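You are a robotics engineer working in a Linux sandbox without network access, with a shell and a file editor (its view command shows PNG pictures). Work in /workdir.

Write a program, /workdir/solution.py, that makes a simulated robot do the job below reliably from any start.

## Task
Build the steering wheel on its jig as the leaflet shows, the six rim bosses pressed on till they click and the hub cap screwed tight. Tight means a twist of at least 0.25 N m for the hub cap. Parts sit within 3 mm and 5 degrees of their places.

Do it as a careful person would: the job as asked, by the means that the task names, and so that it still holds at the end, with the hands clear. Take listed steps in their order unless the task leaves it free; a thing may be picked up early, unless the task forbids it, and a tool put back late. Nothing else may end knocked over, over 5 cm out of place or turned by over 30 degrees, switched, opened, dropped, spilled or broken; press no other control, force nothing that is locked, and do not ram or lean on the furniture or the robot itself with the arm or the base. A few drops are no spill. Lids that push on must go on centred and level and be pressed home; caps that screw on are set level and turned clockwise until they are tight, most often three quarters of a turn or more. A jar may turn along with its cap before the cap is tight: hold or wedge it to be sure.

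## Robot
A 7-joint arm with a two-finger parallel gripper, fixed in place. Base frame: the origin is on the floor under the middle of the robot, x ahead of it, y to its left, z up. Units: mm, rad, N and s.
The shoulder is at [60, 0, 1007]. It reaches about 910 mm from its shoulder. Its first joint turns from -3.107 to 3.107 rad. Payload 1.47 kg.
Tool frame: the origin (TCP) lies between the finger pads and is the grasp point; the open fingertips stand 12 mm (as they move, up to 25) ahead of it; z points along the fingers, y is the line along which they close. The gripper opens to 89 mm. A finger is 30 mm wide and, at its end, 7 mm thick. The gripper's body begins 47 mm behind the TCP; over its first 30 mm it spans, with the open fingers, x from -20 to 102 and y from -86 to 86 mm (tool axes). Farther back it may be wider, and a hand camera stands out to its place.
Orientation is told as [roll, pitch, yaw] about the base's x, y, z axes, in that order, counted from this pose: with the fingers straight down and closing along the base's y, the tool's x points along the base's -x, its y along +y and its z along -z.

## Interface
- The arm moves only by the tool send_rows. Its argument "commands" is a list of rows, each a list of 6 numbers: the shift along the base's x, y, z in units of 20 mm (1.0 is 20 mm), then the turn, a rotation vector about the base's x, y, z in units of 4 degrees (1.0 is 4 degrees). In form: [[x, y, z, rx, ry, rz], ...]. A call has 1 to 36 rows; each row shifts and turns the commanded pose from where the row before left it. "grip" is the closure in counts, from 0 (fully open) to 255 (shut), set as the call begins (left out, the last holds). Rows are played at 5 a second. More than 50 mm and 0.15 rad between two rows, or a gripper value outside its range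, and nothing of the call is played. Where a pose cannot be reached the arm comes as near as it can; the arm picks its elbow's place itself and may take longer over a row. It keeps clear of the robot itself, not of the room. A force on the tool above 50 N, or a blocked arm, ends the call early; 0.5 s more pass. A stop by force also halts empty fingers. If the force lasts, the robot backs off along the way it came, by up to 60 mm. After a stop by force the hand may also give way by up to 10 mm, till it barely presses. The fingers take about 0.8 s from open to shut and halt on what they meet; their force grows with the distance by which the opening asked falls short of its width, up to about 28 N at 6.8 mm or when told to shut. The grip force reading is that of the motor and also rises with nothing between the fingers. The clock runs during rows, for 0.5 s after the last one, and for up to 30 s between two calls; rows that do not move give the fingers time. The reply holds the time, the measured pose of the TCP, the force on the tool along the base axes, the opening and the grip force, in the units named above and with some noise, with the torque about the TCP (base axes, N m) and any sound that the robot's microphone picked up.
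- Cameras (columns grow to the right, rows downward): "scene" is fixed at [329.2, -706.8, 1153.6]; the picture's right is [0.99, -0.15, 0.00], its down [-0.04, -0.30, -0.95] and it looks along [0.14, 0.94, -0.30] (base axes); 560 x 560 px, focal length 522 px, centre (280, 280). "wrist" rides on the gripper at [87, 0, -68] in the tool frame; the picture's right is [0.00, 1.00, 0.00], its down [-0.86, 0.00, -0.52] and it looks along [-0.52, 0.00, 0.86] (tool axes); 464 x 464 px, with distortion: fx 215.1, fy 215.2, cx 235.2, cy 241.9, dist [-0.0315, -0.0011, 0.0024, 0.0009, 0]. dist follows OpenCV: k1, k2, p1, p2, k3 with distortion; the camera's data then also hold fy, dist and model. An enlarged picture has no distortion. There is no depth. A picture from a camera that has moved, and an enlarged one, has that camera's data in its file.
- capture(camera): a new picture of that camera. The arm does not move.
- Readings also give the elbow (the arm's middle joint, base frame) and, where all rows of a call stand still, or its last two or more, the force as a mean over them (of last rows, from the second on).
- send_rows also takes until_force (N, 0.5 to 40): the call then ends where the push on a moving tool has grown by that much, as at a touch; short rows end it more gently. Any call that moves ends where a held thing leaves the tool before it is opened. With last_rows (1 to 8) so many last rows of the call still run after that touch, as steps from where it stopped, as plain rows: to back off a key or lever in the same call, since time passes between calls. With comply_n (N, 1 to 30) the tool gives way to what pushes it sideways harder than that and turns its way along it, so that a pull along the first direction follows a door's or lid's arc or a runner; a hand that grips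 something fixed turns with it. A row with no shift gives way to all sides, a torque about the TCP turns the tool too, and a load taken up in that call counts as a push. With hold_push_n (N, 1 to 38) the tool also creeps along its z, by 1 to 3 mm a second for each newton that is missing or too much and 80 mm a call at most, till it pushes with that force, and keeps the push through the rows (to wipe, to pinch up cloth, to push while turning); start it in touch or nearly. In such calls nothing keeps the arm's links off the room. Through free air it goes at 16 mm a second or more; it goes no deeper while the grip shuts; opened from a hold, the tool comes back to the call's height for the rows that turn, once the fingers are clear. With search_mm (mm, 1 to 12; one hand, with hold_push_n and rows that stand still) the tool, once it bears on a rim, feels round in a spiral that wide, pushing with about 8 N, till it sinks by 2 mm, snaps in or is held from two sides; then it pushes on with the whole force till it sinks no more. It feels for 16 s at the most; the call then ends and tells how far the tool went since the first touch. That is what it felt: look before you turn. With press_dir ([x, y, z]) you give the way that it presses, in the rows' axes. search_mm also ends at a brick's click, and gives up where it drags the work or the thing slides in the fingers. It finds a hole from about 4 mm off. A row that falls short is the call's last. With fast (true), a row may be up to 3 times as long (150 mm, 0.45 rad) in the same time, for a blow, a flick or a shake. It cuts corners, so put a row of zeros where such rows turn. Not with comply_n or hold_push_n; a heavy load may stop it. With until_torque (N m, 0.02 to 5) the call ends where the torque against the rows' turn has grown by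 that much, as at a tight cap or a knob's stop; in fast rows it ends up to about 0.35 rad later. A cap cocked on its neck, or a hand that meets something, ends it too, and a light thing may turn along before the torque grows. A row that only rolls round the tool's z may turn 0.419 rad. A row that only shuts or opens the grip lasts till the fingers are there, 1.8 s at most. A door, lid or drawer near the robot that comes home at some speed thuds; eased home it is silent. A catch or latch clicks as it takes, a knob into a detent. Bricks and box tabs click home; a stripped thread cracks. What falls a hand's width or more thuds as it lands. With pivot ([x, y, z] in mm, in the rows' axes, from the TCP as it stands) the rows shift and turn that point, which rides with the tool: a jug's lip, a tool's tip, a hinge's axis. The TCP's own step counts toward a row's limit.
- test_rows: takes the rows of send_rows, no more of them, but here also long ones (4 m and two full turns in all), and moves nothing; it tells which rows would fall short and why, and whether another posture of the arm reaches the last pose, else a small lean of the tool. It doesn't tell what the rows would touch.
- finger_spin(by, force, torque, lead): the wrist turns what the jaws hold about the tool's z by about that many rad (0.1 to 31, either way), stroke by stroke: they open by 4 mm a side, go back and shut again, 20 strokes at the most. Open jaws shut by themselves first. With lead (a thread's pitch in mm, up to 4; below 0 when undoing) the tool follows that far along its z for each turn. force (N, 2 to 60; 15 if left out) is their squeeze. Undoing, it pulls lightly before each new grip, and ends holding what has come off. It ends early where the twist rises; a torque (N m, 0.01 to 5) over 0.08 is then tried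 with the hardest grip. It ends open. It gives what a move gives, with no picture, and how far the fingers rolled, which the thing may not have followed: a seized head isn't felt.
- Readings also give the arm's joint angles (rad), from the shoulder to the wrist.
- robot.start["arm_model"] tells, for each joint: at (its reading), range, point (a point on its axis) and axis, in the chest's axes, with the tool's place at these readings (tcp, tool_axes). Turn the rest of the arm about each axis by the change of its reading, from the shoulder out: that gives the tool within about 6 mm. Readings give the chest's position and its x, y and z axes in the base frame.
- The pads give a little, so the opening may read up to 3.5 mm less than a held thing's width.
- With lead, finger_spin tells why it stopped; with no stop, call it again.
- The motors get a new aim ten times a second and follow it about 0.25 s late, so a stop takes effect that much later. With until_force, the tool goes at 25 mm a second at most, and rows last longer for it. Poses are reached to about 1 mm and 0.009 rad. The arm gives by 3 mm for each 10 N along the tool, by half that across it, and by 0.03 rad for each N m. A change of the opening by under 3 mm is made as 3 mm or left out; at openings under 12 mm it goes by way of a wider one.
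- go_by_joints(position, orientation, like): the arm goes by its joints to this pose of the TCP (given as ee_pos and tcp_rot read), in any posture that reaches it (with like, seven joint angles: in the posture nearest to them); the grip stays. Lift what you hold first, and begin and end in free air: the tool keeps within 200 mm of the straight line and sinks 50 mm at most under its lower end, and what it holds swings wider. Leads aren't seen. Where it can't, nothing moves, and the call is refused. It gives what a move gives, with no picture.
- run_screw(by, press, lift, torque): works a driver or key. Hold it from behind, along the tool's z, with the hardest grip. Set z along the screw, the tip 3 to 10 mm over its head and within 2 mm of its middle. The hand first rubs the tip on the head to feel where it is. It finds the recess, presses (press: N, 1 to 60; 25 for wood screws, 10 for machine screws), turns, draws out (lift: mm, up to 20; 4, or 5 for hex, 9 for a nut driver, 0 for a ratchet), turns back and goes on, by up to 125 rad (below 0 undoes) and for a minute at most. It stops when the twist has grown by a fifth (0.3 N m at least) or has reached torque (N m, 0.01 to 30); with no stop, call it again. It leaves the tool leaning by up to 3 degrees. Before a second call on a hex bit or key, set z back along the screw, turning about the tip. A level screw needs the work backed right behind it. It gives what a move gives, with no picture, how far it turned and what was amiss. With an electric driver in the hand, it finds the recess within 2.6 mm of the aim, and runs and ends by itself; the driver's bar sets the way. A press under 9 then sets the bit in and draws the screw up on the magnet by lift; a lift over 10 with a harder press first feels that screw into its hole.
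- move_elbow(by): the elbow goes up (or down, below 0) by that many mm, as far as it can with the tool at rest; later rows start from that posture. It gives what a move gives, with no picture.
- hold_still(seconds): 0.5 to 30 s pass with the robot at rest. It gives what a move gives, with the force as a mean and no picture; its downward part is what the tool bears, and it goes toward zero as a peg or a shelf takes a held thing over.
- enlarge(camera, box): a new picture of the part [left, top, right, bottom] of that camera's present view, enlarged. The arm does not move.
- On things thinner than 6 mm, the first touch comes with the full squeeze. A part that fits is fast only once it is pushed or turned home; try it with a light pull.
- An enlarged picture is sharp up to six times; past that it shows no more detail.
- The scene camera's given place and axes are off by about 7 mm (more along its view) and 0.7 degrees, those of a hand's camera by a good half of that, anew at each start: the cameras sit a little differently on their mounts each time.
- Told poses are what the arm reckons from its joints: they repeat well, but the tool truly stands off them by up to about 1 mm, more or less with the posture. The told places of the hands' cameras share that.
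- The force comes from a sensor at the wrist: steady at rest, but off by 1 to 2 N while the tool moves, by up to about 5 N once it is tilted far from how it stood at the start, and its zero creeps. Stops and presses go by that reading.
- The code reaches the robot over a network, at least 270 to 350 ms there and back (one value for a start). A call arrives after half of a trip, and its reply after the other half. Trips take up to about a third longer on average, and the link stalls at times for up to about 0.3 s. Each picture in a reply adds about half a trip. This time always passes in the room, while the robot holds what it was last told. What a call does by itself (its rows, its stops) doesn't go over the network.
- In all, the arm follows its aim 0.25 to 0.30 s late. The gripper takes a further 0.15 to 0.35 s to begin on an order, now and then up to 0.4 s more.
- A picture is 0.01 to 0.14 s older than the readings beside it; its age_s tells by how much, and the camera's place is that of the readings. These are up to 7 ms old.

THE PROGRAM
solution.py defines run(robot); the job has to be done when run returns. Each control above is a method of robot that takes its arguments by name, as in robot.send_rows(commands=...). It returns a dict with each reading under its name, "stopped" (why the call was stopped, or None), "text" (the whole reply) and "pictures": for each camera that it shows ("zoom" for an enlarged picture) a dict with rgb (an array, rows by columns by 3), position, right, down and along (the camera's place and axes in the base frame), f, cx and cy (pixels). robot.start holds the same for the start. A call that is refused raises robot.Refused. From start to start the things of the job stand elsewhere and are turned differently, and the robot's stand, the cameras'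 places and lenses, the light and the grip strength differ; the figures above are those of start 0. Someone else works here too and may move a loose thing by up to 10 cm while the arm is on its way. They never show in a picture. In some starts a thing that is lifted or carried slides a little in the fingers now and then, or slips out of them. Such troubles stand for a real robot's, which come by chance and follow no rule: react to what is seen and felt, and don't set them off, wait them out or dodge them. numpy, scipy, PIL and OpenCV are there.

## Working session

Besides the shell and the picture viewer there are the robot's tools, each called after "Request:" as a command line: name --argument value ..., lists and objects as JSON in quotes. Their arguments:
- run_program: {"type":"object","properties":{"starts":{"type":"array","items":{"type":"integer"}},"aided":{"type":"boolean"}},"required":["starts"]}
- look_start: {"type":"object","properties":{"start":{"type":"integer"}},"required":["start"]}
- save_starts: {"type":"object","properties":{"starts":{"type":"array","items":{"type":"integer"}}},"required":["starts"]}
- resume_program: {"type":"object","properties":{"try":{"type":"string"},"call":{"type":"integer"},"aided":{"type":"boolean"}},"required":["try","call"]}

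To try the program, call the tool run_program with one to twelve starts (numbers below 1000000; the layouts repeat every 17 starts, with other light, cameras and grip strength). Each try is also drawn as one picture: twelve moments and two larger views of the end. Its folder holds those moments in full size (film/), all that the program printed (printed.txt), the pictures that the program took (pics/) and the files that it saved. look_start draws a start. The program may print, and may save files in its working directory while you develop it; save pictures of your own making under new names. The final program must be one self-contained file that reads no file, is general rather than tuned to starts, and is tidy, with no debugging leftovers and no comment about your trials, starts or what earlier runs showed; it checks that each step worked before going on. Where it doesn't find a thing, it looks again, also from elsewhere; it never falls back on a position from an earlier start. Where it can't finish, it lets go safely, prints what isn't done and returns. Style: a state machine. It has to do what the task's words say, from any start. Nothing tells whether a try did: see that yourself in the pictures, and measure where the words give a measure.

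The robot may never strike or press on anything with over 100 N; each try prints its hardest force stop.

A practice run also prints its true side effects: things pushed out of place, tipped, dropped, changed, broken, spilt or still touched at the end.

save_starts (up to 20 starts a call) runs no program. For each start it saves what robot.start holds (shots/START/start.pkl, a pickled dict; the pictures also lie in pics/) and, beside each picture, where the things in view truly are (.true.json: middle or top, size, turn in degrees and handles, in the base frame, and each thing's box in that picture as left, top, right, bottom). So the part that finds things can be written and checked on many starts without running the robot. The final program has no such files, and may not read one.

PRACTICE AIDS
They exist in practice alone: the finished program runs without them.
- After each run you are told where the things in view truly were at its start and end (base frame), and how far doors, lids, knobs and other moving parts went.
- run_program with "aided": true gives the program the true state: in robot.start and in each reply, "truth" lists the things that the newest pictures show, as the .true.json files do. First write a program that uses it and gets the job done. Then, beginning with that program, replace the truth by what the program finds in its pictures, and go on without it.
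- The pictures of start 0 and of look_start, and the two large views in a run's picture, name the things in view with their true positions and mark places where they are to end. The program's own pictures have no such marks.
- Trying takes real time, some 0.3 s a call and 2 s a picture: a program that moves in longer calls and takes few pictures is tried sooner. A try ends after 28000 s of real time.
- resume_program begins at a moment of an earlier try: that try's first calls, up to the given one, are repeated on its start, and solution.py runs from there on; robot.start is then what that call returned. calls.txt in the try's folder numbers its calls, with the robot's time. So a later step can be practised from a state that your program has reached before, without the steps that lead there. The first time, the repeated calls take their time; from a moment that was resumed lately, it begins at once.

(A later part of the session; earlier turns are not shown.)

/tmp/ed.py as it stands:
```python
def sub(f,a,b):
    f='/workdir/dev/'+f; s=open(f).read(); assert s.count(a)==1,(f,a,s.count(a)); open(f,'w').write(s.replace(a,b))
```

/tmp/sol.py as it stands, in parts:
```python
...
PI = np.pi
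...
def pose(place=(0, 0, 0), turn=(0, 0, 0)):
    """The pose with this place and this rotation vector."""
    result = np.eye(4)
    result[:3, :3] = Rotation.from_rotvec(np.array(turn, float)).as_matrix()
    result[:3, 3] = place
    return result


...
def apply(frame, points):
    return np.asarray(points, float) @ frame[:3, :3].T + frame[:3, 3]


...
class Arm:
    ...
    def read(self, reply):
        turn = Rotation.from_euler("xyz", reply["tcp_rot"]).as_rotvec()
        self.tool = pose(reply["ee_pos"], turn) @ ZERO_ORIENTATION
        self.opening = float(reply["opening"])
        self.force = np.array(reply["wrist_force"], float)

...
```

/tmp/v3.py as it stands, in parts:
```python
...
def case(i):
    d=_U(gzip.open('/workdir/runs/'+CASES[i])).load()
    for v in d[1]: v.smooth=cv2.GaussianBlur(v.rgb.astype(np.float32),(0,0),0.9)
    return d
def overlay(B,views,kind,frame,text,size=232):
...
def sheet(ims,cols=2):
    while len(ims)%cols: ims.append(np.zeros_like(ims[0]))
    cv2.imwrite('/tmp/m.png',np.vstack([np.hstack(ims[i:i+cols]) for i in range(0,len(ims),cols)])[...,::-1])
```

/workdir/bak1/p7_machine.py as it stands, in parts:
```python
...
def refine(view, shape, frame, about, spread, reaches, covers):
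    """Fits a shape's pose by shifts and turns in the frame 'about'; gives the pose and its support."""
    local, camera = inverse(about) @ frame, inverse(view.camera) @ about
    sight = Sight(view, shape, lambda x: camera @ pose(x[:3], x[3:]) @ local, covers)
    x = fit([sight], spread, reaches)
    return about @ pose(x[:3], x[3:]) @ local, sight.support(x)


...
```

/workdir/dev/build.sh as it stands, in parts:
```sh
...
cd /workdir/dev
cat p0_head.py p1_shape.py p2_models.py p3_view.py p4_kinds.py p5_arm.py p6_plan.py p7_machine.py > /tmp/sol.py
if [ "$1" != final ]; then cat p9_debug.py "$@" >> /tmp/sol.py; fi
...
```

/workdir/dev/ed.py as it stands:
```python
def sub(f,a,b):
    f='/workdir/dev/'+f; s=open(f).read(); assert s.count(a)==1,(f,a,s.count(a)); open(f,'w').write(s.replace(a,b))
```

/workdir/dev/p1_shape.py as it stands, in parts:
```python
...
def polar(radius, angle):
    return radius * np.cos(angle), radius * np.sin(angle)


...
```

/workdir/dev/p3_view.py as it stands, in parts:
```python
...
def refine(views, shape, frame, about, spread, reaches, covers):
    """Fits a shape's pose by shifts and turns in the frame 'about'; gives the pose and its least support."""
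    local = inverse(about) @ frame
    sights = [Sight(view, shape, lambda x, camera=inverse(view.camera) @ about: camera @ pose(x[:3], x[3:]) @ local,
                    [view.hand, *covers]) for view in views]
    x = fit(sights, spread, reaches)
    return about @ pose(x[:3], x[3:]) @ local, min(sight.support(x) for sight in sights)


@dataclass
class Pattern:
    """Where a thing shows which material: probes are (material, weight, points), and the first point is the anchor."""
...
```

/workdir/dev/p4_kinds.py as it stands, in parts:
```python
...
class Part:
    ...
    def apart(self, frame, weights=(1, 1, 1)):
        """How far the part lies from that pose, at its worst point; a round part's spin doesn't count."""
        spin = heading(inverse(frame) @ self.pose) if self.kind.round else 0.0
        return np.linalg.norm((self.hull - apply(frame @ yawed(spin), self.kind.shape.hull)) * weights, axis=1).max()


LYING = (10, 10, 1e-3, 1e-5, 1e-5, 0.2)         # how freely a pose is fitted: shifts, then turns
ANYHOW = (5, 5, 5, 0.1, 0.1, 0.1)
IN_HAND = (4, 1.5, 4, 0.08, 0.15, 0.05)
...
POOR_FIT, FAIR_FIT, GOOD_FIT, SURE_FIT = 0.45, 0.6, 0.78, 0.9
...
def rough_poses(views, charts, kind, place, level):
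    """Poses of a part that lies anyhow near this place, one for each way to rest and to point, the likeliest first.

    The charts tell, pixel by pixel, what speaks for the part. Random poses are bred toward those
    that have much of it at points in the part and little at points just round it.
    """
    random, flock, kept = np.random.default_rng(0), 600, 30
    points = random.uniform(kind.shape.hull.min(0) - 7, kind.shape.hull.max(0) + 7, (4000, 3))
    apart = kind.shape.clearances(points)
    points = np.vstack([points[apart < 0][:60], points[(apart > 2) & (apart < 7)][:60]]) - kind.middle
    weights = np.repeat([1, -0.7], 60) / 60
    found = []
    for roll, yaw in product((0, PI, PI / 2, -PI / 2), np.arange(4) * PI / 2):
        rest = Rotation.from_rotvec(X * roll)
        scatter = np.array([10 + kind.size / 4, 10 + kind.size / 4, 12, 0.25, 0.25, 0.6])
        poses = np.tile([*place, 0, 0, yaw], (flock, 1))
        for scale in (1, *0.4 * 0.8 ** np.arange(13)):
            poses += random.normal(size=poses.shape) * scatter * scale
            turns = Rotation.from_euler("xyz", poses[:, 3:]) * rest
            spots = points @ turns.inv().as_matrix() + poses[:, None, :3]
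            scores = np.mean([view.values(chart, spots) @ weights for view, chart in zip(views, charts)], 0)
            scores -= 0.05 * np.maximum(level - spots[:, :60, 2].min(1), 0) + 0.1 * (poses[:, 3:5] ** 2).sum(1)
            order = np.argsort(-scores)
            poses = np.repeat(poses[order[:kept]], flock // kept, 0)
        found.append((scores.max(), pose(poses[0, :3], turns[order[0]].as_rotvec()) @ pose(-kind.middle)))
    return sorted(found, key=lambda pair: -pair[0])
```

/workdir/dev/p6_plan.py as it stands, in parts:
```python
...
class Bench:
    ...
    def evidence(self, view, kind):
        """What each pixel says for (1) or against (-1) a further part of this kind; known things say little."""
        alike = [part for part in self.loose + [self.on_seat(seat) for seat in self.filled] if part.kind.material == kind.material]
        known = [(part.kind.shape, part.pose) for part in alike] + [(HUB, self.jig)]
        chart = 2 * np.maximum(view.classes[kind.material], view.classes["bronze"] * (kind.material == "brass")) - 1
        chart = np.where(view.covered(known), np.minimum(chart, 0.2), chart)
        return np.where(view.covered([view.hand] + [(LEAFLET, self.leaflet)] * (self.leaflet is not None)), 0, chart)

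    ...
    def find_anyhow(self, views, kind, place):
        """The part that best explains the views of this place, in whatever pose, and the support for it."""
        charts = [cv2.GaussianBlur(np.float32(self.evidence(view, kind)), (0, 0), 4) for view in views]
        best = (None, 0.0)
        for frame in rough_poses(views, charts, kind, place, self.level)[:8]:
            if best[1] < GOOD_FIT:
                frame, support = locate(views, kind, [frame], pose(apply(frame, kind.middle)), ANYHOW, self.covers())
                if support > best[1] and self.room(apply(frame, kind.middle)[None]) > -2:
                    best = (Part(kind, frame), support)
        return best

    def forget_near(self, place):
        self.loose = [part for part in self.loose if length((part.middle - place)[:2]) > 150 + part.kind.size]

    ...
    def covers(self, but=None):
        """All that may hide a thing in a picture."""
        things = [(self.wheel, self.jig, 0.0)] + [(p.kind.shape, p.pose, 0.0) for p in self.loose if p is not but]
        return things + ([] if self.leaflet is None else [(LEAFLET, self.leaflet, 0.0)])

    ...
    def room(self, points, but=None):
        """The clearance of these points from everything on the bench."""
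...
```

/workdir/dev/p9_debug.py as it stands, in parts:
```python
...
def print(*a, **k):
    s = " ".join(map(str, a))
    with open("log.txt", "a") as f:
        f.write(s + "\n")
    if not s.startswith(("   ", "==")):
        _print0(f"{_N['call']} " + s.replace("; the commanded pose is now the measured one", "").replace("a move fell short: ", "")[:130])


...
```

View /tmp/m.png

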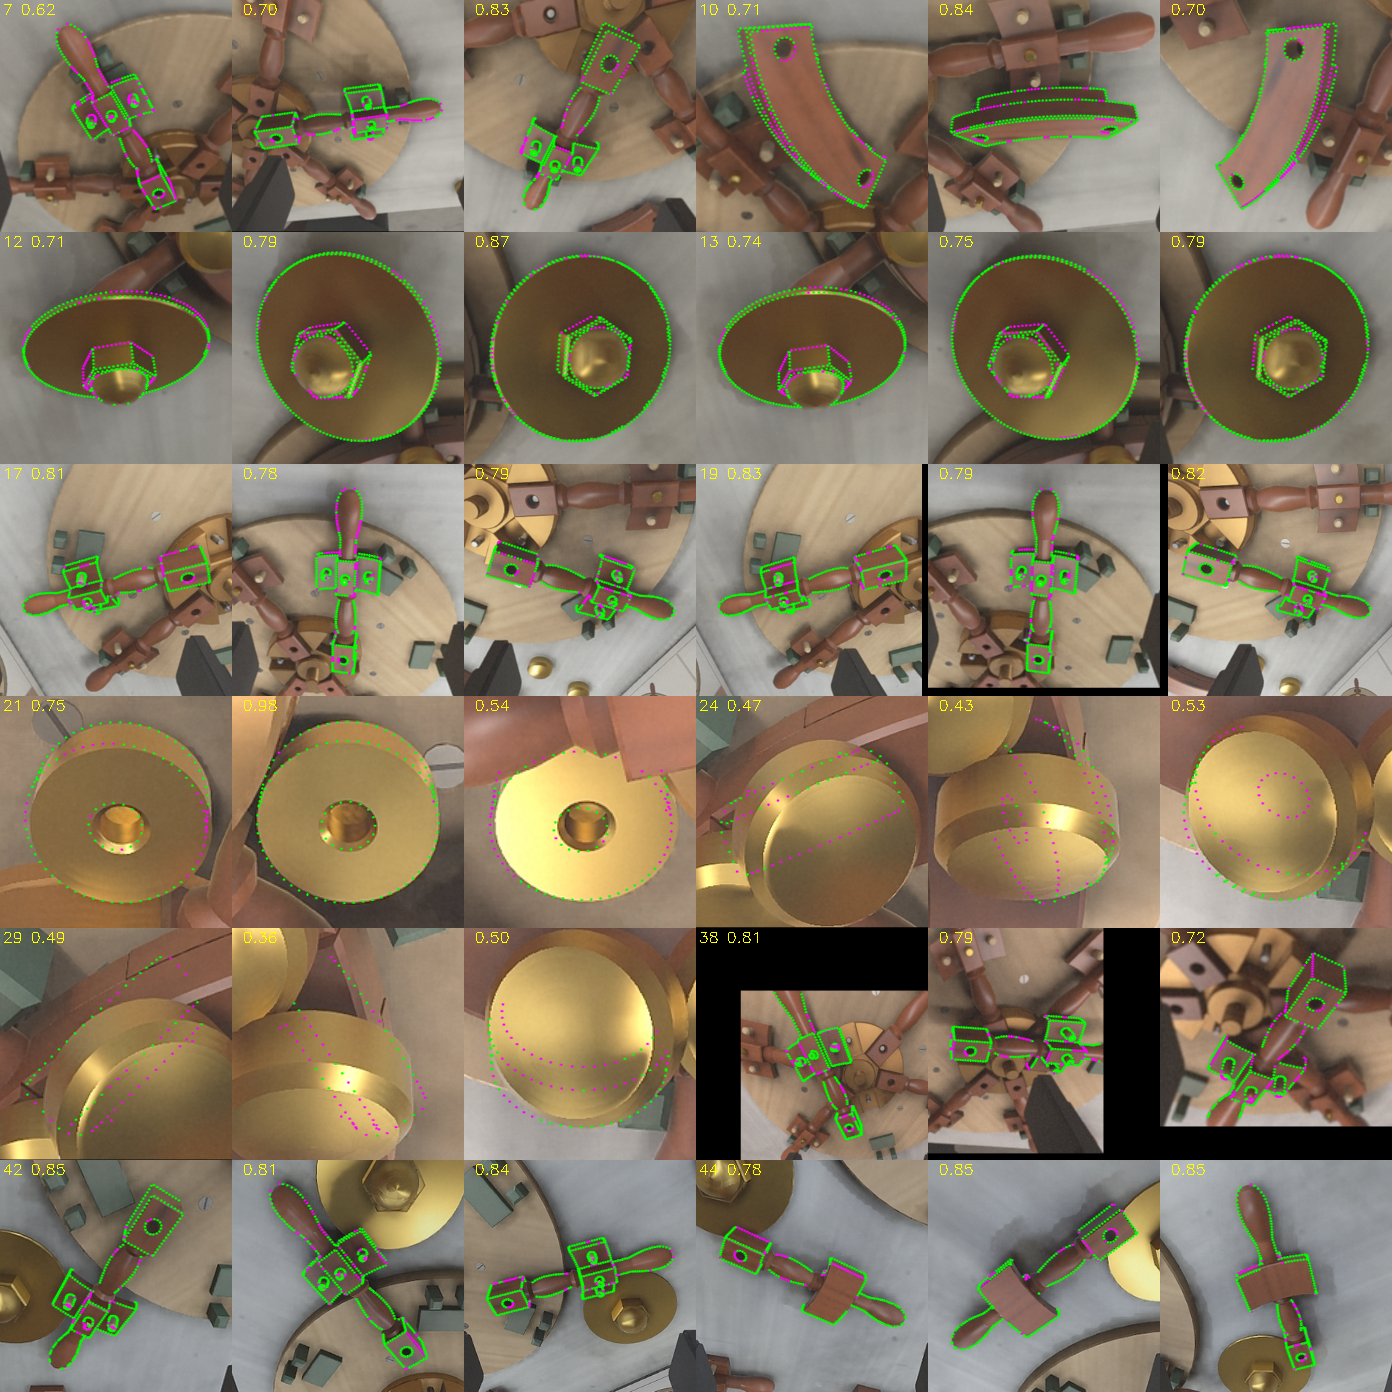

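```bash
cd /workdir/dev; cat > /tmp/e1.py <<'F'
from ed import sub
sub('p4_kinds.py','''    return sorted(found, key=lambda pair: -pair[0])
''','''    frames = [frame for _, frame in sorted(found, key=lambda pair: -pair[0])]
    if kind.round:
        frames += [pose(apply(frames[0], kind.middle), (*polar(tilt, way), 0)) @ pose(-kind.middle)
                   for tilt, way in product(np.arange(5) * PI / 4, np.arange(8) * PI / 4)]
    return [frame for count, frame in enumerate(frames) if all(Part(kind, frame).apart(other) > 3 for other in frames[:count])]
''')
s=open('p6_plan.py').read()
a=s.index('        charts = [cv2.Gauss'); b=s.index('    def forget_near')
s=s[:a]+'''        charts = [cv2.GaussianBlur(np.float32(self.evidence(view, kind)), (0, 0), 2.5) for view in views]
        best = (None, 0.0)
        for frame in rough_poses(views, charts, kind, place, self.level):
            if best[1] < SURE_FIT:
                frame, support = locate(views, kind, [frame], pose(apply(frame, kind.middle)), ANYHOW, self.covers())
                if support > best[1] and self.room(apply(frame, kind.middle)[None]) > -2:
                    best = (Part(kind, frame), support)
        return best

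'''+s[b:]
open('p6_plan.py','w').write(s)
sub('p4_kinds.py','ANYHOW = (5, 5, 5, 0.1, 0.1, 0.1)','ANYHOW = (5, 5, 5, 0.3, 0.3, 0.3)')
sub('p3_view.py','''min(sight.support(x) for sight in sights)


@dataclass
class Pattern''','''np.average([sight.support(x) for sight in sights],
                                                          weights=[len(sight.points) + 20 for sight in sights])


@dataclass
class Pattern''')
sub('p3_view.py','gives the pose and its least support','gives the pose and its support')
F
python /tmp/e1.py; ./build.sh final; cat > /tmp/v4.py <<'F'
exec(open('/tmp/v3.py').read())
ims=[]; _l=locate
def locate(*a):
    r=_l(*a); out.append((r[1],r[0][2,2])); return r
show=sys.argv[1].split(',')
for i in map(int,sys.argv[2:]):
    B,views,kind,place=case(i); t=time.time(); out=[]
    p,s=B.find_anyhow(views,kind,place)
    print(i,kind.name[-5:],'%.0fs n%d'%(time.time()-t,len(out)),'%.2f'%s,'|',' '.join('%.2f/%+.1f'%o for o in sorted(set((round(a,2),round(b,1)) for a,b in out))[::-1][:4]))
    if str(i) in show and p: ims.append(overlay(B,views,kind,p.pose,str(i)))
if ims: sheet(ims)
F
export OMP_NUM_THREADS=1; python /tmp/v4.py 21,22,24,25,26,27,29,30 $(seq 18 31) > /tmp/o1 & python /tmp/v4.py x $(seq 0 17) $(seq 32 47) > /tmp/o2; wait; cat /tmp/o1 /tmp/o2
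```

```text
1735 /workdir/solution.py
18 spoke 5s n15 0.27 | 0.43/-1.0 0.29/-0.9 0.28/-0.2 0.27/-0.3
19 spoke 8s n11 0.81 | 0.81/+1.0 0.64/-1.0 0.62/-1.0 0.54/+0.1
20 gment 7s n12 0.79 | 0.79/+1.0 0.54/-0.9 0.24/-1.0 0.23/+0.9
21  boss 10s n36 0.79 | 0.79/-1.0 0.78/-1.0 0.77/-1.0 0.76/-1.0
22  boss 10s n38 0.76 | 0.76/-1.0 0.75/-1.0 0.74/-1.0 0.73/-1.0
23  boss 10s n37 0.68 | 0.68/-1.0 0.67/-1.0 0.66/-1.0 0.65/-1.0
24  boss 10s n39 0.78 | 0.78/+0.9 0.76/+0.9 0.75/+0.9 0.74/+0.9
25  boss 10s n36 0.81 | 0.81/+0.9 0.79/+0.9 0.78/+0.9 0.77/+0.9
26  boss 4s n23 0.90 | 0.90/+0.9 0.80/-0.9 0.67/-1.0 0.64/-0.9
27  boss 9s n37 0.78 | 0.78/-1.0 0.77/-1.0 0.76/-1.0 0.74/-1.0
28  boss 9s n37 0.79 | 0.79/-1.0 0.77/-1.0 0.76/-1.0 0.75/-1.0
29  boss 10s n38 0.79 | 0.79/+0.9 0.77/+0.9 0.75/+0.9 0.74/+0.9
30  boss 5s n39 0.84 | 0.84/-0.9 0.82/-0.9 0.71/+0.9 0.67/+0.9
31  boss 9s n35 0.83 | 0.83/-1.0 0.81/-1.0 0.79/-1.0 0.77/-1.0
0 spoke 8s n11 0.79 | 0.79/+1.0 0.55/-1.0 0.54/-1.0 0.52/-0.6
1 spoke 7s n8 0.74 | 0.74/+1.0 0.57/-1.0 0.47/-0.5 0.36/-0.3
2 spoke 6s n16 0.17 | 0.17/-0.2 0.16/-0.6 0.15/-0.0 0.14/-0.9
3 spoke 9s n13 0.71 | 0.71/+1.0 0.70/+1.0 0.56/-1.0 0.49/-0.8
4 spoke 7s n12 0.76 | 0.76/+1.0 0.61/-1.0 0.50/+0.1 0.44/-0.8
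5 spoke 5s n10 0.14 | 0.14/+0.8 0.14/+0.2 0.14/-0.8 0.13/+0.1
6 spoke 5s n13 0.17 | 0.17/-0.4 0.17/-0.9 0.16/-0.9 0.15/-0.2
7 spoke 7s n11 0.72 | 0.72/+1.0 0.41/-0.9 0.40/-0.4 0.39/-0.9
8 gment 6s n11 0.79 | 0.79/+1.0 0.65/+1.0 0.42/-0.9 0.26/-0.1
9 gment 6s n13 0.77 | 0.77/+1.0 0.55/-1.0 0.22/-1.0 0.21/+0.9
10 gment 6s n9 0.75 | 0.75/+0.8 0.46/-0.8 0.29/+0.9 0.27/-1.0
11 gment 6s n14 0.79 | 0.79/+1.0 0.34/-1.0 0.26/+0.9 0.22/-0.3
12 b cap 13s n38 0.80 | 0.80/-0.9 0.79/+0.9 0.78/+0.9 0.78/-0.9
13 b cap 13s n37 0.81 | 0.81/-0.9 0.80/-0.9 0.78/+0.9 0.77/+0.9
14 b cap 12s n37 0.84 | 0.84/+0.9 0.82/+0.9 0.79/-0.9 0.40/-0.8
15 b cap 12s n36 0.80 | 0.80/+0.9 0.79/+0.9 0.78/+0.9 0.75/+0.9
16 b cap 12s n36 0.80 | 0.80/+0.9 0.79/+0.9 0.78/+0.9 0.78/-0.9
17 spoke 9s n14 0.78 | 0.78/+1.0 0.54/-0.1 0.52/+0.1 0.50/+0.1
32 spoke 7s n13 0.74 | 0.74/+1.0 0.72/+1.0 0.58/-1.0 0.50/-0.8
33 spoke 8s n11 0.77 | 0.77/+1.0 0.54/-1.0 0.50/+0.1 0.44/-0.5
34 spoke 7s n11 0.77 | 0.77/+0.9 0.40/-0.1 0.40/-0.9 0.37/+0.4
35 gment 7s n15 0.74 | 0.74/+1.0 0.73/+1.0 0.52/-1.0 0.49/-1.0
36 spoke 6s n16 0.15 | 0.15/-0.7 0.15/-0.8 0.14/+1.0 0.13/-0.8
37 spoke 6s n15 0.23 | 0.23/-1.0 0.20/-0.4 0.20/-0.9 0.18/-0.8
38 spoke 8s n15 0.77 | 0.77/+1.0 0.52/+1.0 0.41/-1.0 0.37/-1.0
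39 spoke 9s n15 0.76 | 0.76/+1.0 0.57/-1.0 0.54/-1.0 0.49/-0.1
40 gment 7s n13 0.74 | 0.74/+1.0 0.55/+1.0 0.45/-0.9 0.21/-1.0
41 gment 7s n12 0.76 | 0.76/+1.0 0.51/-1.0 0.45/-0.9 0.23/+0.4
42 spoke 8s n12 0.83 | 0.83/+1.0 0.64/-1.0 0.51/+0.3 0.50/-0.4
43 spoke 8s n13 0.82 | 0.82/+1.0 0.65/-1.0 0.64/-1.0 0.55/+0.1
44 spoke 8s n11 0.81 | 0.81/-1.0 0.47/-0.6 0.45/+0.2 0.42/+1.0
45 spoke 8s n10 0.78 | 0.78/-1.0 0.46/+1.0 0.46/-0.6 0.42/+0.2
46 spoke 7s n11 0.82 | 0.82/+1.0 0.63/-1.0 0.54/-0.2 0.40/-0.2
47 spoke 7s n11 0.83 | 0.83/+1.0 0.63/-1.0 0.62/-1.0 0.47/-0.6
```

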